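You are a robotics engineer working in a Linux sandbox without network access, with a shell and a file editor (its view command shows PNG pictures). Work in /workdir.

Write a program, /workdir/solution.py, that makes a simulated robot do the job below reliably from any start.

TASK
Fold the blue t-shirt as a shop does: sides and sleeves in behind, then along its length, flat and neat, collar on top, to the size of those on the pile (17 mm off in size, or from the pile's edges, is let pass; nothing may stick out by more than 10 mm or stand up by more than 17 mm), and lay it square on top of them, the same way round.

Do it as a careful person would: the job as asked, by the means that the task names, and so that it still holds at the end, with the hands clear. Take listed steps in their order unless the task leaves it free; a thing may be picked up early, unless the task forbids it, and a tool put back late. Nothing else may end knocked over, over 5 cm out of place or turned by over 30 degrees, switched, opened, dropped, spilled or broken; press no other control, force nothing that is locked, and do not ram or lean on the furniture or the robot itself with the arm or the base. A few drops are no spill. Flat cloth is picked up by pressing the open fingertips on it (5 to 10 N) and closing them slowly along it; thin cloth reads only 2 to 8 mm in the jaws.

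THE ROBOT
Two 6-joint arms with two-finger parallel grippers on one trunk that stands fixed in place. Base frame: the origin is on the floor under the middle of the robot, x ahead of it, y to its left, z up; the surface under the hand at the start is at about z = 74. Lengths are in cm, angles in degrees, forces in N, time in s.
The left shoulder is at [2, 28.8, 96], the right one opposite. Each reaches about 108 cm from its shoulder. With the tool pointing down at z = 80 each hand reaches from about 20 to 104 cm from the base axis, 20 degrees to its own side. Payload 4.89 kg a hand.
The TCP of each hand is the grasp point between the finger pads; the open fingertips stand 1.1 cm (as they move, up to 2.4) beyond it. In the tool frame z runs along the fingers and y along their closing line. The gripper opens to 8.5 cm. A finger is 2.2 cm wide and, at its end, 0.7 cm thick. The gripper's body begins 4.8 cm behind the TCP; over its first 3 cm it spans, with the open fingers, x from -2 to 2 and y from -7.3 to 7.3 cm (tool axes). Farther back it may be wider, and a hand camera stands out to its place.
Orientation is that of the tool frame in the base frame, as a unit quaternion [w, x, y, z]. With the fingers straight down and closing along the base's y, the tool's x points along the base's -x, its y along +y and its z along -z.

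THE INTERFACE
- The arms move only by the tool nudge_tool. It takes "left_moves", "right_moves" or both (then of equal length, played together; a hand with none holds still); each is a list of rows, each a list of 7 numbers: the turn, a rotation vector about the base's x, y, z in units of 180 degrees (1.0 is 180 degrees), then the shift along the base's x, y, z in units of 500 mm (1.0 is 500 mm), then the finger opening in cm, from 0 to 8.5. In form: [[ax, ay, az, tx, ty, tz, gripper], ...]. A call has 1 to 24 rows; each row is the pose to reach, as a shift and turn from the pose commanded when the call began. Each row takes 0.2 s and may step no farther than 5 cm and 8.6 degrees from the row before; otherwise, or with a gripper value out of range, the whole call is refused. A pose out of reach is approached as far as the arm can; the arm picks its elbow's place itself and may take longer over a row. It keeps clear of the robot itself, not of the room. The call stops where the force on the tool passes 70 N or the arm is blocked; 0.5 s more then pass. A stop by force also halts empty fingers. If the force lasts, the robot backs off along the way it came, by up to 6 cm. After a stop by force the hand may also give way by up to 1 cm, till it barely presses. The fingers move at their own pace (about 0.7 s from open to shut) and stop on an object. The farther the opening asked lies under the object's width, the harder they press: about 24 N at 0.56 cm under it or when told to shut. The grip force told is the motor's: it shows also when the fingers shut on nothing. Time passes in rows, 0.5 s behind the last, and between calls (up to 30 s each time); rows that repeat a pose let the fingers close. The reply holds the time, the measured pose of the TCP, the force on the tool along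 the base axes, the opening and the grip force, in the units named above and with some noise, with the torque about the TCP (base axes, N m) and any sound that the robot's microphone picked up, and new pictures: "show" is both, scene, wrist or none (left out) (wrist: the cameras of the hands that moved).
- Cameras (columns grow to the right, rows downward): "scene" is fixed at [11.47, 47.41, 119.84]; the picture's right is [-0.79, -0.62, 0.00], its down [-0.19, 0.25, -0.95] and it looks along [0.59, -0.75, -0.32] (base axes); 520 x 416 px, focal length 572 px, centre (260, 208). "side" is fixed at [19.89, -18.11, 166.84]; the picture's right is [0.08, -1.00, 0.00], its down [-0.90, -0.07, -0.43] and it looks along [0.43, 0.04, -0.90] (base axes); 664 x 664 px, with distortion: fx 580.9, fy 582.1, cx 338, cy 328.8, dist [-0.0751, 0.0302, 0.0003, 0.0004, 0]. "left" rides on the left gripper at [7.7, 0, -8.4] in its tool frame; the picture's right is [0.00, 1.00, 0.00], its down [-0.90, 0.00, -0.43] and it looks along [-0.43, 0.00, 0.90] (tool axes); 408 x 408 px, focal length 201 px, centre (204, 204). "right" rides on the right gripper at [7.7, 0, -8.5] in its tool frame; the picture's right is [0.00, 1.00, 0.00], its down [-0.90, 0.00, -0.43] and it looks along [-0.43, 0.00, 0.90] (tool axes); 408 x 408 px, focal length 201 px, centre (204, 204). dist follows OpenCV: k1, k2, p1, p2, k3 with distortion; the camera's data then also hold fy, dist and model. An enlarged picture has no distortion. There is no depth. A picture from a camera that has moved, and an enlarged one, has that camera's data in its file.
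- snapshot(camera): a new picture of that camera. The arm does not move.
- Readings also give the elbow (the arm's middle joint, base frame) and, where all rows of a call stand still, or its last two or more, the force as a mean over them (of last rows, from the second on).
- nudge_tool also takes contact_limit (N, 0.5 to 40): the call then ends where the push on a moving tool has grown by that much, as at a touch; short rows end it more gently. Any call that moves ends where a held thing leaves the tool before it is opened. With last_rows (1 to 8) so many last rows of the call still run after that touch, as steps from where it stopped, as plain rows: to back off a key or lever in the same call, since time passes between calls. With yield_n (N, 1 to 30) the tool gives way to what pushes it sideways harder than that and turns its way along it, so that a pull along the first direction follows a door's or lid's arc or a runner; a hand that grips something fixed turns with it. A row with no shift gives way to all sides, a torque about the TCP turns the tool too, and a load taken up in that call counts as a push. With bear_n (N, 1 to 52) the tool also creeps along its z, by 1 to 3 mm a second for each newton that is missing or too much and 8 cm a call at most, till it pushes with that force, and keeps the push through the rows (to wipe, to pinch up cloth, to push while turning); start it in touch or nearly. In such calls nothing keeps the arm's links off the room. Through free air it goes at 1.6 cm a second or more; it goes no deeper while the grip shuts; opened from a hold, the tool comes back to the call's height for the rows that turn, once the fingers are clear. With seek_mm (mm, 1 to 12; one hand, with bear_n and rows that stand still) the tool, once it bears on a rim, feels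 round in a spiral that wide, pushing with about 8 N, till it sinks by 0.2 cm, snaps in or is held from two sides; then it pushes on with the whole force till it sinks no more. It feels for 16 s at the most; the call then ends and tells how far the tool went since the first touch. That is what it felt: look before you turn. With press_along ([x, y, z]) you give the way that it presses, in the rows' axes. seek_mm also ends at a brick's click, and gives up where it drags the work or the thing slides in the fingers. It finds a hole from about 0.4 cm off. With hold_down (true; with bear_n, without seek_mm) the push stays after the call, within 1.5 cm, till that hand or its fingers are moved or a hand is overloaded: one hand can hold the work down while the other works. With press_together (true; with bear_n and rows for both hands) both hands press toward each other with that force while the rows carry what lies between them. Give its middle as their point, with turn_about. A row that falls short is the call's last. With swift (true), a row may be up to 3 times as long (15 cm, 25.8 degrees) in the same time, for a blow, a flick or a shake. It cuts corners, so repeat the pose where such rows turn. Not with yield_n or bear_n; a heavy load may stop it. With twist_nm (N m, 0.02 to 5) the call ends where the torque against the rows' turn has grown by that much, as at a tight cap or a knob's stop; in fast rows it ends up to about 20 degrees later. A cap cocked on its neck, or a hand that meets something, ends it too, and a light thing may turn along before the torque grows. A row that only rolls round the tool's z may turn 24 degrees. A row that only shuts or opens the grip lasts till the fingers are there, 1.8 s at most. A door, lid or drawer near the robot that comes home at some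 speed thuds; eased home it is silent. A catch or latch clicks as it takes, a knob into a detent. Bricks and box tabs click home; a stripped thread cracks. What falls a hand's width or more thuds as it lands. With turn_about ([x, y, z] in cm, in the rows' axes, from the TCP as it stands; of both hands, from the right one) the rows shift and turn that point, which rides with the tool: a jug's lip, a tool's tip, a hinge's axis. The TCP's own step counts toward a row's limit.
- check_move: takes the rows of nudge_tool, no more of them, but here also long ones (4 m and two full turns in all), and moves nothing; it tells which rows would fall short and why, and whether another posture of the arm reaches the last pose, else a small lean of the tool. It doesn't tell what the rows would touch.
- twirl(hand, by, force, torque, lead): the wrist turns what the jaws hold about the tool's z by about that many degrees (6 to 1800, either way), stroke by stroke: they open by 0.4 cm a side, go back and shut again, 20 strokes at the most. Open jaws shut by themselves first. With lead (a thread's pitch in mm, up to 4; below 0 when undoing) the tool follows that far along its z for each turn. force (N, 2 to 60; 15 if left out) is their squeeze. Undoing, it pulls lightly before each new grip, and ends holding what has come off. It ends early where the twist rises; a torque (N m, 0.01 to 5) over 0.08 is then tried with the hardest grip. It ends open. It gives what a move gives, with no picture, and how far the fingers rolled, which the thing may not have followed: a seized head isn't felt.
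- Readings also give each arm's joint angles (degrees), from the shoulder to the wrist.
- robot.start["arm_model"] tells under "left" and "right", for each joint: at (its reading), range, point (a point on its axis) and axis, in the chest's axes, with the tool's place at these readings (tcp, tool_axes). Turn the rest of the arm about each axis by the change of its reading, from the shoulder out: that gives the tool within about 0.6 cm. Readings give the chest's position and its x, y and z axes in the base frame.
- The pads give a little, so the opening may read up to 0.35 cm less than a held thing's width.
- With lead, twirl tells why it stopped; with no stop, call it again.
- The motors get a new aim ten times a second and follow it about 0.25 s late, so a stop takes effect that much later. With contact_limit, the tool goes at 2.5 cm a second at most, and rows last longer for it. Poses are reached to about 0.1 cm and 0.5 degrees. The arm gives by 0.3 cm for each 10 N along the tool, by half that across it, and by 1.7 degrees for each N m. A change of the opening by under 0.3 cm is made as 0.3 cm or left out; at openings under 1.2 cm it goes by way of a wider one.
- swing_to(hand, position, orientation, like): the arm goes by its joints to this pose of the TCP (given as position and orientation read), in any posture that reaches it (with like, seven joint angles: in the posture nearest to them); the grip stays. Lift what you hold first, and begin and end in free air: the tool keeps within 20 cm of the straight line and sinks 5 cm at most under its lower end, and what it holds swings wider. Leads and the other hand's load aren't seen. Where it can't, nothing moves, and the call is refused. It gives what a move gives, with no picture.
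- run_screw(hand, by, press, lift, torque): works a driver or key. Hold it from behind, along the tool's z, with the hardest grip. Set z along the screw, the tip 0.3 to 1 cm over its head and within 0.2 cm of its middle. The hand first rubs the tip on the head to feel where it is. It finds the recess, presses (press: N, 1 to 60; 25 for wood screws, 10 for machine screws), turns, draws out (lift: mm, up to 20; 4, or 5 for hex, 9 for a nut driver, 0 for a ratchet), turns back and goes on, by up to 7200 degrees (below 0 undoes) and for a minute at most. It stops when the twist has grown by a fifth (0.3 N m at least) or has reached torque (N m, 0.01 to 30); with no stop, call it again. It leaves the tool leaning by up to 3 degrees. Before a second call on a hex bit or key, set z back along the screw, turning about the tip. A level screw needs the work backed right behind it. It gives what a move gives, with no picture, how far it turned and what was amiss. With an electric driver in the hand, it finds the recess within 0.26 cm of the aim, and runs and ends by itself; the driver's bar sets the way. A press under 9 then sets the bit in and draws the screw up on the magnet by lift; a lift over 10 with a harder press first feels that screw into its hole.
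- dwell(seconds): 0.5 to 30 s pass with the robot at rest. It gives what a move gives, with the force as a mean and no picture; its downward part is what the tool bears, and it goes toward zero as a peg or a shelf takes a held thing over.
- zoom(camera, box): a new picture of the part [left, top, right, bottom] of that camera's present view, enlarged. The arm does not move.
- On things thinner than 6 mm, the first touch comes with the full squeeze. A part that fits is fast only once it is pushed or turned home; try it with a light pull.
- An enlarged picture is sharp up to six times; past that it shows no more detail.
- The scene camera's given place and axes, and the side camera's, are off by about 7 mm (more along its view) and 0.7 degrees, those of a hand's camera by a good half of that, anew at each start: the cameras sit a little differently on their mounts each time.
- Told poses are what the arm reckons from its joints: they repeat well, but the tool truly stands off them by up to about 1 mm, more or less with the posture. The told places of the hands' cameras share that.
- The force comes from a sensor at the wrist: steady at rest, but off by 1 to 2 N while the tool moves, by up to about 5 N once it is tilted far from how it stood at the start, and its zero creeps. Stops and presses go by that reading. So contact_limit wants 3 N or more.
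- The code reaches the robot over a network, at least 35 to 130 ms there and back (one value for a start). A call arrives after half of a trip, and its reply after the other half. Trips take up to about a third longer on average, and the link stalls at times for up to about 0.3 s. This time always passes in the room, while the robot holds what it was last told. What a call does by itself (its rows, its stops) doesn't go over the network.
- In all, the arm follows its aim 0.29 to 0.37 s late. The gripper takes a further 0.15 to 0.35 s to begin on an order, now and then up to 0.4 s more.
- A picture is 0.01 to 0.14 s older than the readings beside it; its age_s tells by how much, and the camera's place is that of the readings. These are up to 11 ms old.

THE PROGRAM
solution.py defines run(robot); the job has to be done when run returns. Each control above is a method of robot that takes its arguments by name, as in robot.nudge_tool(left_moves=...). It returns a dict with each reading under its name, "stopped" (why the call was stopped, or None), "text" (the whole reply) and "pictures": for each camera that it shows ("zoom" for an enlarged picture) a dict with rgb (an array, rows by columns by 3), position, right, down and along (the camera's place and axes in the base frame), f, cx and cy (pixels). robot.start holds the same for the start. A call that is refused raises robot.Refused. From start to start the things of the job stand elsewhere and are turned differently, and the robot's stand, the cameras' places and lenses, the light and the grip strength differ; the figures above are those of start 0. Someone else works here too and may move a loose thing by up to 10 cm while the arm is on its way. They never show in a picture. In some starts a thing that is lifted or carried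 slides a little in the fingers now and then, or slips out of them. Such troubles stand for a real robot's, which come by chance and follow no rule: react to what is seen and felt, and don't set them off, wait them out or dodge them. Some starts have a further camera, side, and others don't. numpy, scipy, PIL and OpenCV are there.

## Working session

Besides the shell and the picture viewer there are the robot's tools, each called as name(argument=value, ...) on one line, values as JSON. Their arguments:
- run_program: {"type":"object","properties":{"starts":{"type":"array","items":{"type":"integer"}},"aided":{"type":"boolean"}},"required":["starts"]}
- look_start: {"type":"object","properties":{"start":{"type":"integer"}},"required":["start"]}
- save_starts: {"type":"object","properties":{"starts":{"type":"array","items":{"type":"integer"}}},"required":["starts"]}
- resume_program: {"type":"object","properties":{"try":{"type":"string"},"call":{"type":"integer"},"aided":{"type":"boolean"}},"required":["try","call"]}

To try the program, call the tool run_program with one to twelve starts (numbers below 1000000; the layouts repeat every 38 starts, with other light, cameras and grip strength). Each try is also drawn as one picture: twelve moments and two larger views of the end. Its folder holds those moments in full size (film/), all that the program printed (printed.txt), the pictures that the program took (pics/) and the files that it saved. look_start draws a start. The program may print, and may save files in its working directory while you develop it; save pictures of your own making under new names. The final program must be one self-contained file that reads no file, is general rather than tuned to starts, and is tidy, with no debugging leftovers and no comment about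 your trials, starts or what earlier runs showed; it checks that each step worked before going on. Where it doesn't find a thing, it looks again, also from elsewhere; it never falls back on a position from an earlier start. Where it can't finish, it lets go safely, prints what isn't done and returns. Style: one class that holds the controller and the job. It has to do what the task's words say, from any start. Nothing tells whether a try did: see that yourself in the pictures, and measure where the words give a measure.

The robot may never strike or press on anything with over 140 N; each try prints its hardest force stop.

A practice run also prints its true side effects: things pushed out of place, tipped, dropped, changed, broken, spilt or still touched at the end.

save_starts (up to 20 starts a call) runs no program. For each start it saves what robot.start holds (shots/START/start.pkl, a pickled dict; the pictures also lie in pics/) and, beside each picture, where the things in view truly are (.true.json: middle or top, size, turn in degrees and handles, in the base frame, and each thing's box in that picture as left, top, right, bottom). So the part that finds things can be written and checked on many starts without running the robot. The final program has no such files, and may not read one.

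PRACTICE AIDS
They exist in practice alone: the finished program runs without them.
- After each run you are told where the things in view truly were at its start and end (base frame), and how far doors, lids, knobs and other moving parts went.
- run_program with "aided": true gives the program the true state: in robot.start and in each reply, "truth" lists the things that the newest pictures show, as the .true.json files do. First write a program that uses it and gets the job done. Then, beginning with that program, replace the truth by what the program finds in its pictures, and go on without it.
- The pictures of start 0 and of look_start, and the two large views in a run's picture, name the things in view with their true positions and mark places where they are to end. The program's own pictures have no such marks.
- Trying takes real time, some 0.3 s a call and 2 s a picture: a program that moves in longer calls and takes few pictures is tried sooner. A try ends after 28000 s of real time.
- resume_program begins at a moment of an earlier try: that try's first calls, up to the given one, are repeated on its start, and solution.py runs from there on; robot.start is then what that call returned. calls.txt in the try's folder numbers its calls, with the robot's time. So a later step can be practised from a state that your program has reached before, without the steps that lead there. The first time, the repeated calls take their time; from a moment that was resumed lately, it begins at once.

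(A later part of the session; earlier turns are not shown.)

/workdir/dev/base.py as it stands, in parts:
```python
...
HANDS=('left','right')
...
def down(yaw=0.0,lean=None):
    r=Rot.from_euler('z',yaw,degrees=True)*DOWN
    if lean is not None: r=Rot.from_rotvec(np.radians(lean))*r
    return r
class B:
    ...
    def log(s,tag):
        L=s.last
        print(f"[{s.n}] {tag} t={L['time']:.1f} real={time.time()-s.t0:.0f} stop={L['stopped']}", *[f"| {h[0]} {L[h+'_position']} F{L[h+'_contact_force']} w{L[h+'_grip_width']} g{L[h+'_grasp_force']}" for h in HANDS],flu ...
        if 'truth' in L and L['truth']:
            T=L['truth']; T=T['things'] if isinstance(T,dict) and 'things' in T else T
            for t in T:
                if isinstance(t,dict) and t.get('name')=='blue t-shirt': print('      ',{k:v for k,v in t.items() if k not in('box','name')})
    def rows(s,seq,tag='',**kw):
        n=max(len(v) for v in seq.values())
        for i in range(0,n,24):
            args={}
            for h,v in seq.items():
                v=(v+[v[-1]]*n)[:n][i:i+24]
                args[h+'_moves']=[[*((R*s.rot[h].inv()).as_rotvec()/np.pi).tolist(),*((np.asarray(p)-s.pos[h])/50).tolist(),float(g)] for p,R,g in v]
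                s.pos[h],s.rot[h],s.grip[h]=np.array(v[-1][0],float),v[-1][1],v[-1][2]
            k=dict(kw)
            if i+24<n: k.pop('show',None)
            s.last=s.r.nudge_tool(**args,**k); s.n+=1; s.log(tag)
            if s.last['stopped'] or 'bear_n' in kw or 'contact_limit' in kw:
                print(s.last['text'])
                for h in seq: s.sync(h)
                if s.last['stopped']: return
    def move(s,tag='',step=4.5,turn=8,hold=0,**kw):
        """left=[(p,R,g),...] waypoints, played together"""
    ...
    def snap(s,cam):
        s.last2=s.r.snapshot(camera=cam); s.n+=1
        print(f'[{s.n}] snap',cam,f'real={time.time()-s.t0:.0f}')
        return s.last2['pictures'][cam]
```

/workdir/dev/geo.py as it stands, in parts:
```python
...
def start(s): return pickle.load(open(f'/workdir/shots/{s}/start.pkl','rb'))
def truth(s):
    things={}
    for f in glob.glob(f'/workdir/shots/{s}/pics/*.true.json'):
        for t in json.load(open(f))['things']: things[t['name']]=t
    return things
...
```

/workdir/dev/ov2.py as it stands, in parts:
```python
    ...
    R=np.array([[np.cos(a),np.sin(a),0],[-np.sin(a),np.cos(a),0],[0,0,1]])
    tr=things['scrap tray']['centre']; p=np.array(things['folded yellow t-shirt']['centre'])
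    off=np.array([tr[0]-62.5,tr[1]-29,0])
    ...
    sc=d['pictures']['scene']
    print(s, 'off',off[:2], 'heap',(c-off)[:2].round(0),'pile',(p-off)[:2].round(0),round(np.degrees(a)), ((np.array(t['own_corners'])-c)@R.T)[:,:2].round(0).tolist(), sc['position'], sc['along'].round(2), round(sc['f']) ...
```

View /workdir/out/a.png

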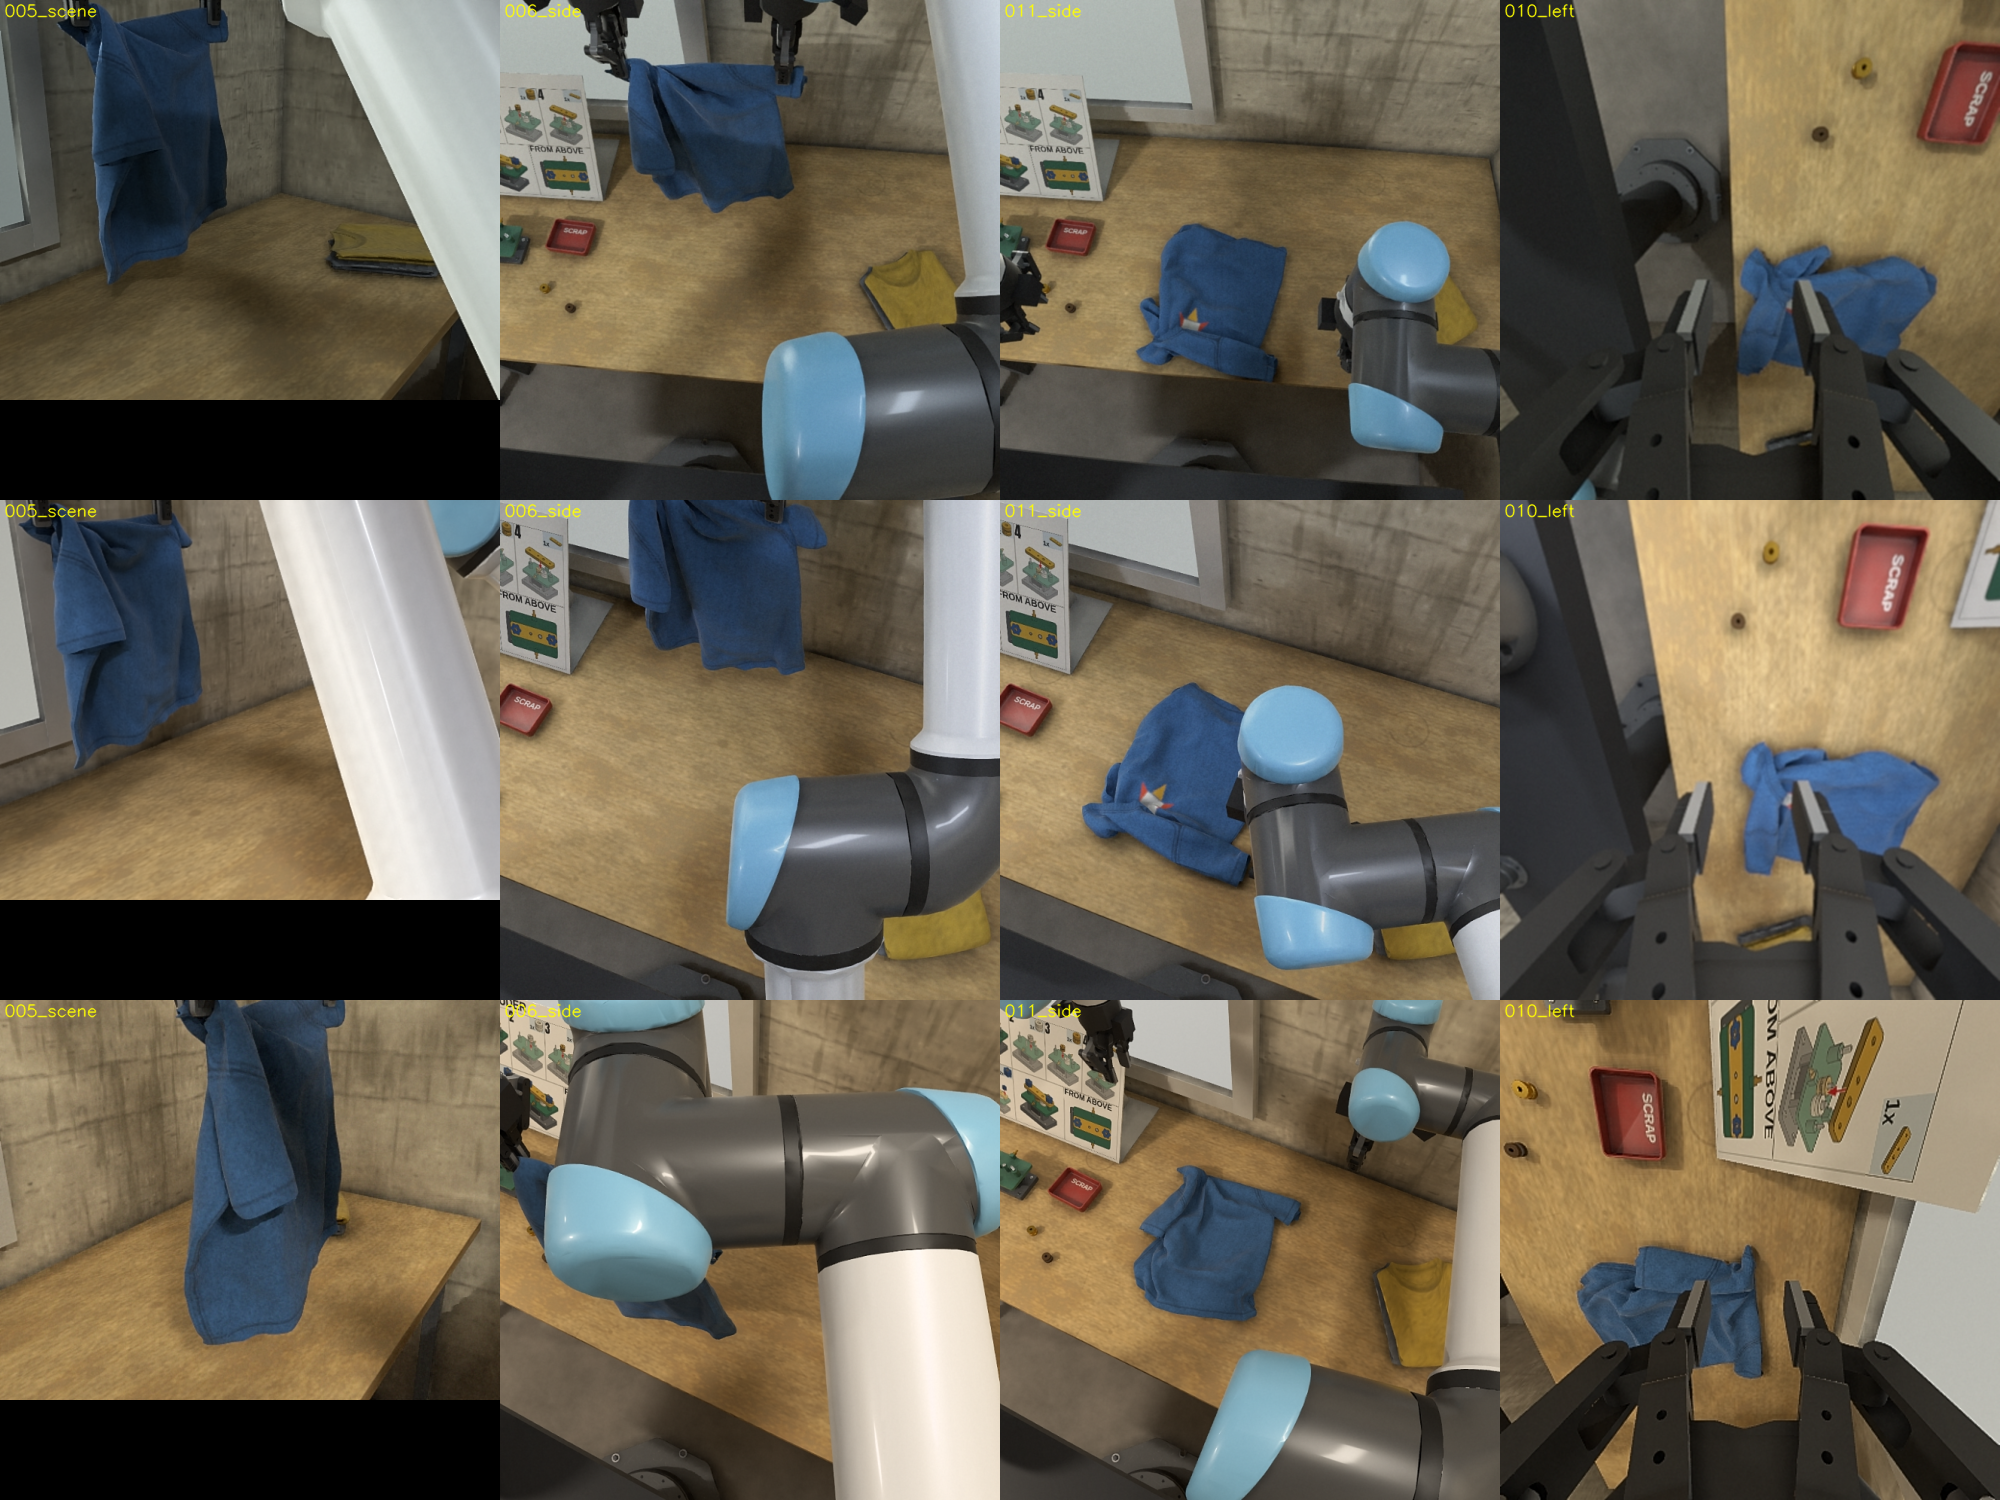

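```bash
cd /workdir; python3 - <<'E'
import sys; sys.path.insert(0,'dev')
from geo import *
L={}
for s in range(38):
    T=truth(s); tr=T['scrap tray']['centre']
    L[s]=dict(heap=T['blue t-shirt']['centre'][:2],off=[tr[0]-62.5,tr[1]-29],pile=T['folded yellow t-shirt']['centre'][:2],yaw=T['folded yellow t-shirt']['yaw'])
open('dev/layouts.py','w').write('LAY='+repr(L)+'''
def layout(robot):
    t=[t for t in robot.start['truth'] if t['name']=='blue t-shirt'][0]
    s=min(LAY,key=lambda s:np.hypot(LAY[s]['heap'][0]-t['centre'][0],LAY[s]['heap'][1]-t['centre'][1]))
    return s,LAY[s]
def shirt(rep):
    return [t for t in rep['truth'] if t['name']=='blue t-shirt'][0]
''')
E
cat > dev/e3.py <<'E'
def unit(v): v=np.array(v,float); return v/np.linalg.norm(v)
def dirv(a): return np.array([np.cos(np.radians(a)),np.sin(np.radians(a)),0])
def ang(v): return np.degrees(np.arctan2(v[1],v[0]))
def at(p,z): return np.array([p[0],p[1],z],float)
def pinch(b,mode,w,hands=HANDS):
    if mode==0: gs=[w,w*0.7,1.4,0,0]
    elif mode==1: gs=[w,w,0,0,0]
    else: gs=[w,w]+list(np.linspace(w,1.3,6))[1:]+[0,0,0,0]
    b.rows({h:[(b.pos[h]+[0,0,-0.01*i*(mode==2)],b.rot[h],g) for i,g in enumerate(gs)] for h in hands},'pinch',bear_n=7)
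def lay(b,start,d,travel,L,zend=77.5,step=4):
    """hands' middle from start (hanging clear) along d"""
    mid=(b.pos['left']+b.pos['right'])/2
    pts=[at(start,74+L+1.5),at(start+d*9,74+L-3),at(start+d*(travel-9),74+9),at(start+d*travel,zend)]
    b.move('lay',step=step,**{h:[(p+(b.pos[h]-mid)*[1,1,0],None,None) for p in pts] for h in HANDS})
def look(b,c):
    b.move('look',left=((c[0]-4,c[1],116),down(0),8.5),right=((c[0]-10,c[1]-35,110),down(0),8.5),show='both')
def run(robot):
    b=B(robot); s,Ly=layout(robot); off=np.array(Ly['off']+[0.])
    var=[2,4,11,12,13,17,20,29,30,31,33,35].index(s)
    t=shirt(robot.start); c=np.array(t['centre']); n=np.array(t['neck'])-c; ad=ang(n)
    def H(u,v,z): return at(c+u*dirv(ad)+v*dirv(ad+90),z)
    print('variant',var,ad)
    Bp=[(-7,-8.3),(-3.5,-8.3)][var%2]; mode=var%3
    b.move('above',left=[(H(11.3,2.8,84),down(ad-180),4.0),(H(11.3,2.8,76.7),None,None)],right=[(H(*Bp,84),down(ad),4.0),(H(*Bp,76.7),None,None)])
    pinch(b,mode,4)
    d=[24,20.5][var%2]
    st=off+[84,-2,0]
    pl,pr=b.pos['left'].copy(),b.pos['right'].copy()
    b.move('lift',left=[(pl+[0,0,10],None,None),(at(st+[0,d/2,0],119),down(-90),None)],right=[(pr+[0,0,10],None,None),(at(st-[0,d/2,0],119),down(90),None)])
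    lay(b,st,dirv(180),44,40)
    b.move('open',left=(None,None,4),right=(None,None,4),hold=1)
    b.move('up',left=(b.pos['left']+[0,0,10],None,None),right=(b.pos['right']+[0,0,10],None,None))
    look(b,off+[60,-2,0])
    if var==0:
        z=robot.zoom(camera='left',box=[0,0,408,408]); print(z['text'],{k:(v.shape if k=='rgb' else v) for k,v in z['pictures']['zoom'].items()})
        z=robot.zoom(camera='left',box=[104,0,304,260]); print({k:(v.shape if k=='rgb' else v) for k,v in z['pictures']['zoom'].items()})
    t=shirt(b.last); cr,cl=np.array(t['own_corners'][:2]); e=unit(at(cl-cr,0)); a=ang(e); inw=dirv(a+90)
    gl=cl-1.5*e+0.8*inw; gr=cr+1.5*e+0.8*inw
    b.move('above',left=[(at(gl,84),down(a-180),3.5),(at(gl,76.7),None,None)],right=[(at(gr,84),down(a),3.5),(at(gr,76.7),None,None)],show='wrist')
    pinch(b,mode,3.5)
    pl,pr=b.pos['left'].copy(),b.pos['right'].copy(); d0=np.linalg.norm(pl-pr)
    m=(pl+pr)/2
    b.move('lift',left=(pl+[-8,0,20],None,None),right=(pr+[-8,0,20],None,None))
    b.move('stretch',left=(b.pos['left']+e*4,None,None),right=(b.pos['right']-e*4,None,None),step=0.4,contact_limit=3,show='both')
    d=np.linalg.norm(b.pos['left']-b.pos['right'])-0.7; print('span',d0,d)
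    kind=var//4
    a2=[90,0,180][kind]; dv=[dirv(180),dirv(90),dirv(-90)][kind]
    st=off+[[84,-2,0],[60,-24,0],[60,20,0]][kind]
    m=(b.pos['left']+b.pos['right'])/2
    W={h:[] for h in HANDS}
    for f,z in ((0.25,120),(0.5,122),(0.75,122),(1,122)):
        aa=a+(a2-a)*f; p=at(m+(st-m)*f,z)
        W['left'].append((p+dirv(aa)*d/2,down(aa-180),None)); W['right'].append((p-dirv(aa)*d/2,down(aa),None))
    b.move('carry',hold=3,show='scene',**W); b.snap('side')
    lay(b,st,dv,45,42)
    b.move('open',left=(None,None,3),right=(None,None,3),hold=1)
    b.move('up',left=(b.pos['left']+dv*2+[0,0,12],None,None),right=(b.pos['right']+dv*2+[0,0,12],None,None))
    m=(b.pos['left']+b.pos['right'])/2
    b.move('away',left=((m[0],m[1]+14,105),down(-45),None),right=((m[0],m[1]-14,105),down(45),None))
    look(b,off+[60,-2,0]); b.snap('side')
E
sed -i "s/print(s.last\['text'\])/print('   ',[l for l in s.last['text'].split('\\\\n') if not l.startswith(('left_','right_','chest','time','left joints','right joints'))])/" dev/base.py; grep -n "text" dev/base.py
cat dev/base.py dev/layouts.py dev/e3.py > solution.py; python3 -m py_compile solution.py
```

```text
38:                print('   ',[l for l in s.last['text'].split('\n') if not l.startswith(('left_','right_','chest','time','left joints','right joints'))])
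```

run_program(starts=[2,4,11,12,13,17,20,29,30,31,33,35], aided=true)

```text
start 2: the program ran to its end; ended at 59 s after 21 calls; force stops 0; side effects: none; picture: runs/005_start2/film.png
truly, at the start (base frame, cm): blue t-shirt middle [49.7, -1.8, 76.6], its own corners (two of the hem, then the upper outer ends) [[51.6, -1.6, 74.1], [46.1, 2.2, 74.1], [42.6, 4.5, 74.5], [58.8, -5.6, 74.1]], the middle of its top edge [44.8, 8.7, 74.1], 24% lying open; folded yellow t-shirt middle [54.2, -45.6, 77.1], turned -88.0 degrees; folded grey t-shirt middle [55.2, -45.1, 75.0], turned -91.0 degrees; scrap tray middle [47.5, 39.0, 75.1], turned -94.0 degrees; worn drive wheel middle [30.5, 35.0, 74.8], turned -90.0 degrees; new drive wheel middle [34.5, 42.0, 74.8], turned -90.0 degrees
truly, at the end (base frame, cm): blue t-shirt middle [43.2, 9.1, 74.6], its own corners (two of the hem, then the upper outer ends) [[21.1, -5.5, 76.0], [21.7, 23.3, 75.4], [52.8, 29.3, 75.3], [50.3, -9.4, 74.5]], the middle of its top edge [63.8, 9.6, 74.2], 89% lying open; folded yellow t-shirt middle [54.2, -45.6, 77.1], turned -88.0 degrees; folded grey t-shirt middle [55.2, -45.1, 75.0], turned -91.0 degrees
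': [68.0, 8.8, 99.5], 'corners': [[64.1, 26.1, 85.6], [62.6, -7.4, 85.3], [69.2, -9.2, 87.6], [70.6, 23.8, 86.8]], 'top_z': 121.7, 'own_corners': [[69.1, -7.9, 120.0], [69.3, 23.4, 119.5], [69.6, 24.0, 85.8], [67.6, -8.1, 87.2]], 'lies_open': 0.15, 'neck': [69.0, 9.3, 79.0]}
[13] snap side real=668
[14] lay t=50.9 real=714 stop=None | l [24.41, 22.1, 77.75] F[-0.1, -1.3, 0.5] w0.32 g27.9 | r [23.91, -6.21, 77.49] F[0.6, 1.2, -0.1] w0.43 g3.5
       {'centre': [43.4, 8.8, 74.7], 'corners': [[24.3, 24.4, 75.2], [23.8, -8.4, 76.2], [52.4, -11.2, 74.8], [54.4, 29.3, 75.5]], 'top_z': 77.4, 'own_corners': [[24.1, -8.0, 75.5], [24.7, 23.4, 75.2], [52.7, 29.3, 75.3], [50.5, -9.4, 74.5]], 'lies_open': 0.83, 'neck': [63.9, 9.6, 74.2]}
[15] open t=52.6 real=728 stop=None | l [24.37, 22.1, 77.75] F[-0.6, -0.2, -0.1] w2.99 g0.0 | r [23.94, -6.18, 77.51] F[0.3, 0.1, 0.2] w3.02 g0.0
       {'centre': [43.2, 9.1, 74.6], 'corners': [[23.9, 24.4, 75.4], [23.2, -6.4, 75.4], [56.7, -6.1, 75.3], [54.4, 29.3, 75.4]], 'top_z': 77.2, 'own_corners': [[24.3, -5.3, 76.5], [24.8, 23.1, 76.0], [52.8, 29.3, 75.3], [50.3, -9.4, 74.5]], 'lies_open': 0.88, 'neck': [63.8, 9.6, 74.2]}
[16] up t=53.9 real=736 stop=None | l [22.37, 22.11, 89.81] F[-0.1, 0.0, -0.1] w2.99 g0.1 | r [22.02, -6.18, 89.51] F[-0.3, 0.0, 0.1] w3.02 g0.0
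       {'centre': [43.2, 9.1, 74.6], 'corners': [[21.3, 24.2, 75.2], [20.6, -5.6, 75.2], [52.2, -11.3, 74.8], [54.4, 29.3, 75.4]], 'top_z': 77.2, 'own_corners': [[21.1, -5.5, 76.0], [21.7, 23.3, 75.4], [52.8, 29.3, 75.3], [50.3, -9.4, 74.5]], 'lies_open': 0.89, 'neck': [63.8, 9.6, 74.2]}
[17] away t=55.9 real=738 stop=None | l [22.42, 22.08, 105.24] F[0.2, -0.1, 0.1] w2.99 g0.1 | r [21.95, -6.11, 105.01] F[0.2, 0.1, -0.4] w3.02 g0.0
       {'centre': [43.2, 9.1, 74.6], 'corners': [[21.3, 24.2, 75.2], [20.6, -5.6, 75.1], [52.2, -11.3, 74.8], [54.4, 29.3, 75.4]], 'top_z': 77.2, 'own_corners': [[21.1, -5.5, 76.0], [21.7, 23.3, 75.4], [52.8, 29.3, 75.3], [50.3, -9.4, 74.5]], 'lies_open': 0.89, 'neck': [63.8, 9.6, 74.2]}
[18] look t=58.6 real=741 stop=None | l [41.37, 8.08, 116.26] F[-0.4, 0.1, 0.3] w8.5 g0.0 | r [34.98, -27.04, 110.03] F[0.0, 0.0, -0.1] w8.53 g0.1
       {'centre': [43.2, 9.1, 74.6], 'corners': [[21.3, 24.2, 75.2], [20.6, -5.6, 75.1], [52.2, -11.3, 74.8], [54.4, 29.3, 75.4]], 'top_z': 77.2, 'own_corners': [[21.1, -5.5, 76.0], [21.7, 23.3, 75.4], [52.8, 29.3, 75.3], [50.3, -9.4, 74.5]], 'lies_open': 0.89, 'neck': [63.8, 9.6, 74.2]}
[19] snap side real=743

start 4: the program ran to its end; ended at 49 s after 19 calls; force stops 1, the hardest at 110 N; side effects: none; picture: runs/005_start4/film.png
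truly, at the start (base frame, cm): blue t-shirt middle [62.0, -0.9, 76.6], its own corners (two of the hem, then the upper outer ends) [[63.6, -2.1, 74.1], [61.9, 4.4, 74.1], [60.8, 8.5, 74.5], [66.3, -9.8, 74.1]], the middle of its top edge [65.2, 10.1, 74.1], 24% lying open; folded yellow t-shirt middle [68.4, -33.5, 77.1], turned -67.0 degrees; folded grey t-shirt middle [69.2, -32.7, 75.0], turned -70.0 degrees; scrap tray middle [62.5, 39.0, 75.1], turned -94.0 degrees; worn drive wheel middle [45.5, 35.0, 74.8], turned -90.0 degrees; new drive wheel middle [49.5, 42.0, 74.8], turned -90.0 degrees
truly, at the end (base frame, cm): blue t-shirt middle [50.1, 5.5, 74.3], its own corners (two of the hem, then the upper outer ends) [[30.0, -6.2, 67.1], [32.0, 19.5, 71.1], [65.9, 20.0, 75.9], [54.8, -9.4, 74.1]], the middle of its top edge [70.2, 2.3, 74.2], 75% lying open; folded yellow t-shirt middle [68.4, -33.5, 77.1], turned -67.0 degrees
tre': [77.1, 6.2, 98.8], 'corners': [[71.5, -11.0, 95.1], [76.6, -11.8, 85.7], [82.9, 22.2, 86.5], [78.8, 23.6, 85.7]], 'top_z': 121.8, 'own_corners': [[73.4, -8.8, 119.7], [78.9, 18.3, 120.5], [82.7, 21.9, 85.7], [73.8, -11.8, 85.9]], 'lies_open': 0.15, 'neck': [81.3, 5.4, 78.5]}
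[13] snap side real=509
[14] lay t=41.6 real=563 stop=None | l [32.13, 19.19, 77.52] F[0.6, -0.5, 0.0] w0.24 g21.7 | r [28.43, -7.41, 77.38] F[0.3, 0.7, -0.3] w0.35 g22.0
       {'centre': [50.1, 4.9, 74.8], 'corners': [[28.1, -9.1, 75.9], [62.5, -8.8, 75.0], [65.6, 23.0, 74.8], [32.3, 21.2, 76.8]], 'top_z': 77.6, 'own_corners': [[28.4, -8.8, 75.2], [33.7, 18.8, 76.1], [65.9, 19.9, 75.9], [54.9, -9.3, 74.1]], 'lies_open': 0.77, 'neck': [70.3, 2.2, 74.2]}
[15] open t=43.3 real=582 stop=None | l [32.14, 19.18, 77.52] F[0.8, 0.0, -0.3] w3.04 g0.0 | r [28.45, -7.41, 77.48] F[0.0, 0.0, -0.3] w2.97 g0.0
       {'centre': [50.2, 5.0, 74.5], 'corners': [[29.0, -7.0, 67.9], [62.5, -8.8, 75.0], [65.6, 23.0, 74.8], [33.3, 20.8, 76.5]], 'top_z': 77.7, 'own_corners': [[29.0, -7.0, 67.9], [35.3, 19.4, 76.1], [65.9, 19.9, 75.9], [54.9, -9.3, 74.1]], 'lies_open': 0.75, 'neck': [70.3, 2.3, 74.2]}
[16] up t=44.8 real=600 stop=None | l [30.11, 19.19, 89.48] F[1.2, -0.4, 0.0] w3.04 g0.0 | r [26.41, -7.39, 89.42] F[0.1, 0.0, -0.4] w2.97 g0.2
       {'centre': [50.0, 5.5, 74.3], 'corners': [[28.7, -6.2, 67.9], [62.3, -8.8, 75.1], [65.7, 23.1, 74.6], [31.2, 21.4, 70.6]], 'top_z': 76.9, 'own_corners': [[28.7, -6.2, 67.9], [31.9, 19.4, 71.1], [66.0, 20.0, 75.9], [54.8, -9.4, 74.1]], 'lies_open': 0.76, 'neck': [70.2, 2.4, 74.2]}
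[17] away t=46.7 real=615 stop=None | l [30.19, 20.1, 104.96] F[0.5, 0.3, 0.0] w3.04 g0.0 | r [26.49, -8.32, 105.0] F[0.3, 0.0, -0.5] w2.97 g0.1
       {'centre': [50.1, 5.5, 74.3], 'corners': [[31.0, 21.5, 70.7], [29.9, -6.2, 67.2], [65.4, -5.7, 74.9], [65.7, 23.1, 74.6]], 'top_z': 76.9, 'own_corners': [[29.9, -6.2, 67.2], [32.0, 19.5, 71.1], [65.9, 20.0, 75.9], [54.8, -9.4, 74.1]], 'lies_open': 0.75, 'neck': [70.2, 2.3, 74.2]}
[18] look t=48.6 real=620 stop=None | l [49.11, 6.06, 116.0] F[0.7, 0.4, 0.0] w8.47 g0.0 | r [39.37, -29.41, 109.94] F[-0.2, -0.3, -0.2] w8.47 g0.0
       {'centre': [50.1, 5.5, 74.3], 'corners': [[31.0, 21.5, 70.7], [30.0, -6.2, 67.1], [65.4, -5.7, 74.9], [65.7, 23.1, 74.6]], 'top_z': 76.9, 'own_corners': [[30.0, -6.2, 67.1], [32.0, 19.5, 71.1], [65.9, 20.0, 75.9], [54.8, -9.4, 74.1]], 'lies_open': 0.75, 'neck': [70.2, 2.3, 74.2]}
[19] snap side real=621

start 11: the program ran to its end; ended at 55 s after 19 calls; force stops 0; side effects: none; picture: runs/005_start11/film.png
truly, at the start (base frame, cm): blue t-shirt middle [54.3, -4.7, 76.6], its own corners (two of the hem, then the upper outer ends) [[56.1, -5.2, 74.1], [52.4, 0.4, 74.1], [50.1, 3.8, 74.5], [61.3, -11.7, 74.1]], the middle of its top edge [53.7, 6.8, 74.1], 24% lying open; folded yellow t-shirt middle [48.8, -45.7, 77.1], turned -75.0 degrees; folded grey t-shirt middle [49.8, -44.5, 75.0], turned -78.0 degrees; scrap tray middle [52.5, 34.0, 75.1], turned -94.0 degrees; worn drive wheel middle [35.5, 30.0, 74.8], turned -90.0 degrees; new drive wheel middle [39.5, 37.0, 74.8], turned -90.0 degrees
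truly, at the end (base frame, cm): blue t-shirt middle [48.1, 3.0, 74.7], its own corners (two of the hem, then the upper outer ends) [[29.2, -12.6, 76.0], [30.5, 17.0, 75.7], [51.8, 17.8, 74.1], [55.9, -15.9, 75.2]], the middle of its top edge [69.0, 3.9, 74.2], 81% lying open; folded yellow t-shirt middle [48.8, -45.7, 77.1], turned -75.0 degrees; folded grey t-shirt middle [49.8, -44.5, 75.0], turned -78.0 degrees
1], 'corners': [[69.2, 19.2, 87.4], [68.6, -12.9, 86.0], [74.3, -15.9, 88.1], [74.0, 22.5, 88.1]], 'top_z': 121.3, 'own_corners': [[74.1, -12.6, 119.6], [75.1, 18.0, 119.4], [72.8, 22.3, 88.3], [72.9, -14.7, 88.0]], 'lies_open': 0.17, 'neck': [74.7, 3.1, 78.4]}
[13] snap side real=645
[14] lay t=48.3 real=690 stop=None | l [29.0, 17.29, 77.58] F[0.6, -1.3, 1.1] w0.25 g40.3 | r [28.95, -11.26, 77.53] F[0.8, 1.4, 0.0] w0.4 g12.6
       {'centre': [48.1, 3.1, 74.7], 'corners': [[29.0, -13.1, 75.9], [57.7, -17.8, 74.5], [66.4, 12.0, 75.3], [28.9, 19.1, 75.0]], 'top_z': 77.2, 'own_corners': [[29.1, -12.5, 75.2], [30.1, 18.1, 75.1], [51.9, 17.7, 74.1], [55.9, -15.9, 75.2]], 'lies_open': 0.79, 'neck': [69.0, 3.8, 74.2]}
[15] open t=50.0 real=704 stop=None | l [28.98, 17.31, 77.57] F[-0.2, 0.2, 0.2] w3.04 g0.1 | r [28.95, -11.26, 77.52] F[0.4, 0.0, 0.2] w3.0 g0.1
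       {'centre': [48.1, 3.0, 74.7], 'corners': [[28.5, -12.4, 76.4], [57.7, -17.8, 74.5], [69.2, 8.3, 74.6], [28.6, 17.9, 75.2]], 'top_z': 77.2, 'own_corners': [[30.1, -12.4, 76.1], [30.5, 17.1, 75.0], [51.8, 17.8, 74.1], [55.9, -15.9, 75.2]], 'lies_open': 0.81, 'neck': [69.0, 3.9, 74.2]}
[16] up t=51.3 real=715 stop=None | l [26.97, 17.36, 89.58] F[0.0, -0.4, 0.1] w3.04 g0.1 | r [26.95, -11.27, 89.49] F[0.1, -0.3, -0.4] w3.0 g0.1
       {'centre': [48.1, 3.0, 74.7], 'corners': [[28.5, 17.9, 75.3], [27.6, -12.5, 75.7], [57.7, -17.8, 74.5], [66.2, 12.0, 75.3]], 'top_z': 77.2, 'own_corners': [[29.2, -12.6, 76.0], [30.5, 17.0, 75.7], [51.8, 17.8, 74.1], [55.9, -15.9, 75.2]], 'lies_open': 0.81, 'neck': [69.0, 3.9, 74.2]}
[17] away t=53.2 real=718 stop=None | l [26.93, 17.06, 104.99] F[0.2, 0.3, -0.2] w3.04 g0.0 | r [27.0, -11.03, 104.97] F[0.1, -0.2, -0.6] w3.0 g0.1
       {'centre': [48.1, 3.0, 74.7], 'corners': [[28.5, 17.9, 75.2], [27.6, -12.5, 75.7], [57.7, -17.8, 74.5], [66.2, 12.0, 75.3]], 'top_z': 77.2, 'own_corners': [[29.2, -12.6, 76.0], [30.5, 17.0, 75.7], [51.8, 17.8, 74.1], [55.9, -15.9, 75.2]], 'lies_open': 0.81, 'neck': [69.0, 3.9, 74.2]}
[18] look t=55.1 real=721 stop=None | l [45.98, 3.07, 116.05] F[-0.9, 0.0, 0.5] w8.51 g0.0 | r [39.96, -32.03, 110.0] F[-0.3, 0.0, -0.1] w8.51 g0.0
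       {'centre': [48.1, 3.0, 74.7], 'corners': [[28.5, 17.9, 75.2], [27.6, -12.5, 75.7], [57.7, -17.8, 74.5], [66.2, 12.0, 75.3]], 'top_z': 77.2, 'own_corners': [[29.2, -12.6, 76.0], [30.5, 17.0, 75.7], [51.8, 17.8, 74.1], [55.9, -15.9, 75.2]], 'lies_open': 0.81, 'neck': [69.0, 3.9, 74.2]}
[19] snap side real=723

start 12: the program ran to its end; ended at 57 s after 19 calls; force stops 0; side effects: none; picture: runs/005_start12/film.png
truly, at the start (base frame, cm): blue t-shirt middle [55.1, 1.4, 76.6], its own corners (two of the hem, then the upper outer ends) [[57.0, 1.0, 74.1], [52.9, 6.2, 74.1], [50.2, 9.5, 74.5], [62.6, -5.0, 74.1]], the middle of its top edge [53.6, 12.8, 74.1], 24% lying open; folded yellow t-shirt middle [52.2, -37.1, 77.1], turned -56.0 degrees; folded grey t-shirt middle [52.6, -36.5, 75.0], turned -59.0 degrees; scrap tray middle [52.5, 39.0, 75.1], turned -94.0 degrees; worn drive wheel middle [35.5, 35.0, 74.8], turned -90.0 degrees; new drive wheel middle [39.5, 42.0, 74.8], turned -90.0 degrees
truly, at the end (base frame, cm): blue t-shirt middle [46.6, 6.7, 74.8], its own corners (two of the hem, then the upper outer ends) [[27.5, -5.3, 75.7], [28.9, 22.0, 75.7], [57.8, 25.1, 74.1], [49.5, -6.4, 74.1]], the middle of its top edge [67.3, 4.7, 74.2], 79% lying open; folded yellow t-shirt middle [52.2, -37.1, 77.1], turned -56.0 degrees; folded grey t-shirt middle [52.6, -36.5, 75.0], turned -59.0 degrees
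      {'centre': [73.6, 7.4, 99.5], 'corners': [[68.2, -8.8, 87.2], [73.2, -7.3, 113.4], [75.9, 25.8, 87.3], [72.1, 23.5, 86.1]], 'top_z': 121.4, 'own_corners': [[72.3, -6.7, 119.6], [74.2, 22.2, 119.4], [75.3, 25.3, 86.5], [68.6, -7.5, 86.0]], 'lies_open': 0.14, 'neck': [76.7, 6.9, 79.0]}
[13] snap side real=643
[14] lay t=49.1 real=690 stop=None | l [28.97, 20.91, 77.56] F[0.6, -2.0, 0.6] w0.47 g3.2 | r [27.09, -5.16, 77.51] F[0.7, 2.2, 0.6] w0.4 g28.0
       {'centre': [46.6, 6.5, 74.8], 'corners': [[26.6, -7.8, 74.9], [64.2, -1.8, 74.7], [58.1, 25.4, 74.8], [28.8, 23.0, 76.8]], 'top_z': 77.1, 'own_corners': [[27.1, -6.7, 75.1], [29.2, 22.2, 75.0], [57.8, 25.1, 74.1], [49.7, -6.4, 74.1]], 'lies_open': 0.76, 'neck': [67.4, 4.7, 74.2]}
[15] open t=50.7 real=704 stop=None | l [28.98, 20.91, 77.57] F[0.7, 0.0, 0.4] w2.95 g0.0 | r [27.13, -5.2, 77.51] F[0.5, -0.1, -0.1] w2.99 g0.0
       {'centre': [46.6, 6.7, 74.8], 'corners': [[27.7, 23.0, 75.8], [27.0, -7.3, 75.1], [66.8, 1.1, 74.9], [58.1, 25.4, 74.8]], 'top_z': 77.1, 'own_corners': [[28.0, -5.5, 75.8], [29.5, 22.0, 75.6], [57.8, 25.1, 74.1], [49.5, -6.4, 74.1]], 'lies_open': 0.78, 'neck': [67.3, 4.7, 74.2]}
[16] up t=52.8 real=715 stop=None | l [27.1, 20.93, 89.44] F[-0.4, 0.5, 0.3] w2.95 g0.1 | r [25.17, -5.17, 89.53] F[0.1, -0.1, 0.1] w2.99 g0.1
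       {'centre': [46.6, 6.7, 74.8], 'corners': [[27.2, 23.1, 75.3], [26.8, -7.3, 75.1], [66.8, 1.1, 74.9], [58.1, 25.4, 74.8]], 'top_z': 77.1, 'own_corners': [[27.5, -5.3, 75.7], [28.9, 22.0, 75.7], [57.8, 25.1, 74.1], [49.5, -6.4, 74.1]], 'lies_open': 0.79, 'neck': [67.3, 4.7, 74.2]}
[17] away t=54.6 real=717 stop=None | l [27.11, 22.03, 105.01] F[0.0, 0.1, 0.0] w2.95 g0.1 | r [25.13, -6.22, 104.99] F[0.2, 0.3, -0.2] w2.99 g0.1
       {'centre': [46.6, 6.7, 74.8], 'corners': [[27.2, 23.1, 75.3], [26.8, -7.3, 75.1], [66.8, 1.1, 74.9], [58.1, 25.4, 74.8]], 'top_z': 77.1, 'own_corners': [[27.5, -5.3, 75.7], [28.9, 22.0, 75.7], [57.8, 25.1, 74.1], [49.5, -6.4, 74.1]], 'lies_open': 0.79, 'neck': [67.3, 4.7, 74.2]}
[18] look t=57.4 real=721 stop=None | l [46.07, 8.02, 116.01] F[0.0, 0.1, -0.4] w8.53 g0.0 | r [38.1, -27.18, 109.97] F[0.1, 0.2, 0.0] w8.53 g0.1
       {'centre': [46.6, 6.7, 74.8], 'corners': [[27.2, 23.1, 75.3], [26.8, -7.3, 75.1], [66.8, 1.1, 74.9], [58.1, 25.4, 74.8]], 'top_z': 77.1, 'own_corners': [[27.5, -5.3, 75.7], [28.9, 22.0, 75.7], [57.8, 25.1, 74.1], [49.5, -6.4, 74.1]], 'lies_open': 0.79, 'neck': [67.3, 4.7, 74.2]}
[19] snap side real=722

start 13: the program ran to its end; ended at 50 s after 19 calls; force stops 1, the hardest at 117 N; side effects: none; picture: runs/005_start13/film.png
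truly, at the start (base frame, cm): blue t-shirt middle [57.0, 1.3, 76.6], its own corners (two of the hem, then the upper outer ends) [[58.7, 0.6, 74.1], [55.5, 6.4, 74.1], [53.4, 10.1, 74.5], [63.4, -6.2, 74.1]], the middle of its top edge [57.3, 12.8, 74.1], 24% lying open; folded yellow t-shirt middle [67.6, -42.6, 77.1], turned -59.0 degrees; folded grey t-shirt middle [68.2, -42.1, 75.0], turned -62.0 degrees; worn drive wheel middle [45.5, 35.0, 74.8], turned -90.0 degrees; scrap tray middle [62.5, 39.0, 75.1], turned -94.0 degrees; new drive wheel middle [49.5, 42.0, 74.8], turned -90.0 degrees
truly, at the end (base frame, cm): blue t-shirt middle [65.2, 24.7, 75.1], its own corners (two of the hem, then the upper outer ends) [[49.0, 33.4, 75.7], [69.9, 49.4, 74.8], [76.2, 26.6, 74.1], [47.5, 10.0, 74.7]], the middle of its top edge [72.1, 5.9, 74.9], 70% lying open; folded yellow t-shirt middle [67.6, -42.6, 77.1], turned -59.0 degrees; folded grey t-shirt middle [68.2, -42.1, 75.0], turned -62.0 degrees; worn drive wheel middle [45.5, 35.0, 74.8], turned -90.0 degrees; scrap tray middle [62.5, 39.0, 75.1], turned -94.0 degrees; new drive wheel middle [49.5, 42.0, 74.8], turned -90.0 degrees
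    {'centre': [60.5, -4.0, 98.6], 'corners': [[46.0, -9.2, 84.4], [49.4, -16.0, 87.4], [75.6, 6.4, 86.8], [73.5, 10.3, 85.3]], 'top_z': 121.0, 'own_corners': [[48.3, -14.3, 119.6], [72.8, 2.7, 119.2], [75.0, 7.2, 85.7], [48.9, -14.1, 87.5]], 'lies_open': 0.16, 'neck': [60.9, -4.5, 78.2]}
[13] snap side real=484
[14] lay t=39.1 real=541 stop=None | l [71.16, 48.06, 77.44] F[-1.5, -2.1, 1.6] w0.24 g29.9 | r [49.43, 31.48, 77.56] F[1.5, 1.2, 0.2] w0.28 g30.1
       {'centre': [65.1, 24.5, 75.2], 'corners': [[45.9, 10.1, 74.2], [74.8, 7.1, 74.8], [73.2, 49.3, 74.4], [63.8, 43.9, 76.3]], 'top_z': 79.3, 'own_corners': [[48.4, 30.7, 75.1], [72.4, 47.6, 75.3], [76.2, 26.5, 74.1], [47.5, 9.8, 74.7]], 'lies_open': 0.67, 'neck': [72.1, 5.9, 75.0]}
[15] open t=40.8 real=563 stop=None | l [71.11, 48.15, 77.43] F[0.0, 0.0, 0.6] w3.04 g0.1 | r [49.34, 31.41, 77.55] F[0.3, 0.0, 0.4] w2.96 g0.0
       {'centre': [65.1, 24.4, 75.2], 'corners': [[45.9, 10.1, 74.2], [74.8, 7.1, 74.8], [73.9, 47.5, 75.7], [62.8, 43.7, 76.4]], 'top_z': 79.1, 'own_corners': [[48.8, 29.9, 75.5], [73.1, 46.6, 75.4], [76.2, 26.6, 74.1], [47.5, 9.8, 74.7]], 'lies_open': 0.67, 'neck': [72.1, 5.9, 74.9]}
[16] up t=42.2 real=580 stop=None | l [71.1, 50.1, 89.43] F[0.5, 0.1, -0.2] w3.04 g0.1 | r [49.36, 33.48, 89.56] F[0.1, 0.2, -0.1] w2.96 g0.0
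       {'centre': [65.2, 24.7, 75.1], 'corners': [[45.9, 10.2, 74.2], [74.8, 7.1, 74.8], [71.1, 50.9, 74.2], [60.5, 44.1, 76.5]], 'top_z': 78.8, 'own_corners': [[49.0, 33.4, 75.7], [69.9, 49.4, 74.8], [76.2, 26.6, 74.1], [47.5, 10.0, 74.7]], 'lies_open': 0.7, 'neck': [72.1, 5.9, 74.9]}
[17] away t=46.3 real=589 stop=None | l [57.68, 64.14, 104.87] F[0.1, 0.1, -0.6] w3.04 g0.0 | r [62.86, 19.53, 105.07] F[-0.2, 0.2, 0.2] w2.96 g0.1
       {'centre': [65.2, 24.7, 75.1], 'corners': [[45.9, 10.2, 74.2], [74.8, 7.1, 74.8], [71.1, 50.9, 74.2], [60.5, 44.1, 76.5]], 'top_z': 78.8, 'own_corners': [[49.0, 33.4, 75.7], [69.9, 49.4, 74.8], [76.2, 26.6, 74.1], [47.5, 10.0, 74.7]], 'lies_open': 0.7, 'neck': [72.1, 5.9, 74.9]}
[18] look t=50.1 real=594 stop=None | l [53.64, 25.24, 115.86] F[0.3, 0.2, 0.0] w8.52 g0.2 | r [52.9, -26.44, 110.06] F[0.0, 0.3, 0.6] w8.52 g0.0
       {'centre': [65.2, 24.7, 75.1], 'corners': [[45.9, 10.2, 74.2], [74.8, 7.1, 74.8], [71.1, 50.9, 74.2], [60.5, 44.1, 76.5]], 'top_z': 78.8, 'own_corners': [[49.0, 33.4, 75.7], [69.9, 49.4, 74.8], [76.2, 26.6, 74.1], [47.5, 10.0, 74.7]], 'lies_open': 0.7, 'neck': [72.1, 5.9, 74.9]}
[19] snap side real=595

start 17: the program ran to its end; ended at 64 s after 19 calls; force stops 0; side effects: none; picture: runs/005_start17/film.png
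truly, at the start (base frame, cm): blue t-shirt middle [54.4, 1.3, 76.6], its own corners (two of the hem, then the upper outer ends) [[56.3, 1.5, 74.1], [50.9, 5.3, 74.1], [47.4, 7.7, 74.5], [63.5, -2.7, 74.1]], the middle of its top edge [49.7, 11.8, 74.1], 24% lying open; scrap tray middle [52.5, 39.0, 75.1], turned -94.0 degrees; folded yellow t-shirt middle [45.5, -46.1, 77.1], turned -104.0 degrees; folded grey t-shirt middle [46.4, -46.1, 75.0], turned -107.0 degrees; worn drive wheel middle [35.5, 35.0, 74.8], turned -90.0 degrees; extruder leaflet middle [72.9, 55.0, 87.3], turned -90.0 degrees; new drive wheel middle [39.5, 42.0, 74.8], turned -90.0 degrees
truly, at the end (base frame, cm): blue t-shirt middle [55.0, 16.7, 74.7], its own corners (two of the hem, then the upper outer ends) [[35.9, 30.2, 75.5], [61.1, 31.9, 76.2], [71.7, 14.1, 74.1], [36.2, 1.3, 74.5]], the middle of its top edge [60.8, -3.0, 74.2], 74% lying open; folded yellow t-shirt middle [45.5, -46.1, 77.1], turned -104.0 degrees; folded grey t-shirt middle [46.4, -46.1, 75.0], turned -107.0 degrees; worn drive wheel middle [35.5, 35.0, 74.8], turned -90.0 degrees; scrap tray middle [52.1, 39.9, 75.1], turned -91.0 degrees
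 [52.5, -11.1, 100.2], 'corners': [[31.5, -12.7, 88.1], [31.9, -14.0, 88.7], [66.6, -14.4, 89.2], [68.3, -5.5, 87.2]], 'top_z': 121.5, 'own_corners': [[35.9, -14.4, 120.4], [61.0, -12.2, 117.8], [66.4, -13.5, 88.1], [32.4, -13.0, 86.7]], 'lies_open': 0.14, 'neck': [55.1, -12.3, 80.0]}
[13] snap side real=630
[14] lay t=51.6 real=672 stop=None | l [62.66, 36.55, 77.49] F[-2.0, -2.2, 1.5] w0.27 g23.6 | r [37.06, 30.81, 77.47] F[1.0, 0.1, 0.4] w0.42 g7.1
       {'centre': [54.9, 16.8, 74.7], 'corners': [[35.1, 30.6, 76.0], [36.2, 1.2, 74.4], [73.6, 11.9, 74.3], [64.2, 36.9, 75.0]], 'top_z': 77.1, 'own_corners': [[35.8, 30.6, 76.0], [60.8, 33.1, 76.0], [71.7, 14.0, 74.1], [36.2, 1.2, 74.4]], 'lies_open': 0.74, 'neck': [60.8, -3.0, 74.2]}
[15] open t=54.4 real=694 stop=None | l [62.65, 36.56, 77.5] F[-0.3, -0.5, -0.2] w3.0 g0.1 | r [37.04, 30.84, 77.44] F[-0.2, -0.5, 0.0] w3.0 g0.1
       {'centre': [55.0, 16.7, 74.7], 'corners': [[35.9, 30.8, 75.2], [36.2, 1.3, 74.5], [73.5, 11.8, 75.0], [64.1, 36.4, 74.9]], 'top_z': 77.0, 'own_corners': [[36.1, 29.7, 75.9], [61.0, 32.0, 76.2], [71.7, 14.1, 74.1], [36.2, 1.3, 74.5]], 'lies_open': 0.74, 'neck': [60.8, -3.0, 74.2]}
[16] up t=56.3 real=702 stop=None | l [62.72, 37.03, 81.45] F[0.0, -0.4, 0.1] w3.0 g0.0 | r [37.04, 32.12, 85.44] F[-0.6, 0.0, 0.2] w3.0 g0.0
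       {'centre': [55.0, 16.7, 74.7], 'corners': [[35.9, 31.3, 74.7], [36.2, 1.3, 74.5], [63.2, -2.0, 74.5], [63.9, 36.5, 75.3]], 'top_z': 77.1, 'own_corners': [[35.9, 30.2, 75.5], [61.1, 31.9, 76.2], [71.7, 14.1, 74.1], [36.2, 1.3, 74.5]], 'lies_open': 0.74, 'neck': [60.8, -3.0, 74.2]}
[17] away t=60.3 real=705 stop=None | l [49.48, 51.07, 96.9] F[0.4, -0.3, 0.1] w3.0 g0.1 | r [50.29, 18.18, 100.91] F[0.1, -0.1, 0.1] w3.0 g0.2
       {'centre': [55.0, 16.7, 74.7], 'corners': [[35.9, 31.3, 74.7], [36.2, 1.3, 74.5], [63.2, -2.0, 74.5], [63.9, 36.5, 75.3]], 'top_z': 77.1, 'own_corners': [[35.9, 30.2, 75.5], [61.1, 31.9, 76.2], [71.7, 14.1, 74.1], [36.2, 1.3, 74.5]], 'lies_open': 0.74, 'neck': [60.8, -3.0, 74.2]}
[18] look t=64.1 real=709 stop=None | l [45.54, 12.11, 107.9] F[0.2, 0.0, 0.1] w8.51 g0.1 | r [40.35, -27.79, 105.99] F[-0.3, 0.0, -0.2] w8.47 g0.0
       {'centre': [55.0, 16.7, 74.7], 'corners': [[35.9, 31.3, 74.7], [36.2, 1.3, 74.5], [63.2, -2.0, 74.5], [63.9, 36.5, 75.3]], 'top_z': 77.1, 'own_corners': [[35.9, 30.2, 75.5], [61.1, 31.9, 76.2], [71.7, 14.1, 74.1], [36.2, 1.3, 74.5]], 'lies_open': 0.74, 'neck': [60.8, -3.0, 74.2]}
[19] snap side real=710

start 20: the program ran to its end; ended at 60 s after 19 calls; force stops 0; side effects: none; picture: runs/005_start20/film.png
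truly, at the start (base frame, cm): blue t-shirt middle [55.6, -7.6, 76.6], its own corners (two of the hem, then the upper outer ends) [[57.2, -8.7, 74.1], [55.3, -2.3, 74.1], [54.0, 1.7, 74.5], [60.2, -16.4, 74.1]], the middle of its top edge [58.4, 3.5, 74.1], 24% lying open; folded yellow t-shirt middle [47.4, -38.4, 77.1], turned -101.0 degrees; folded grey t-shirt middle [48.4, -38.6, 75.0], turned -103.0 degrees; scrap tray middle [52.5, 39.0, 75.1], turned -94.0 degrees; worn drive wheel middle [35.5, 35.0, 74.8], turned -90.0 degrees
truly, at the end (base frame, cm): blue t-shirt middle [52.9, 15.3, 74.7], its own corners (two of the hem, then the upper outer ends) [[35.5, 29.7, 75.5], [62.7, 35.3, 76.1], [69.7, 12.9, 74.1], [34.6, 2.2, 74.9]], the middle of its top edge [57.4, -4.7, 74.2], 78% lying open; folded yellow t-shirt middle [47.4, -38.4, 77.1], turned -101.0 degrees; folded grey t-shirt middle [48.4, -38.6, 75.0], turned -103.0 degrees; worn drive wheel middle [35.5, 35.0, 74.8], turned -90.0 degrees; scrap tray middle [52.1, 40.0, 75.1], turned -91.0 degrees; new drive wheel middle [39.5, 42.0, 74.8], turned -90.0 degrees
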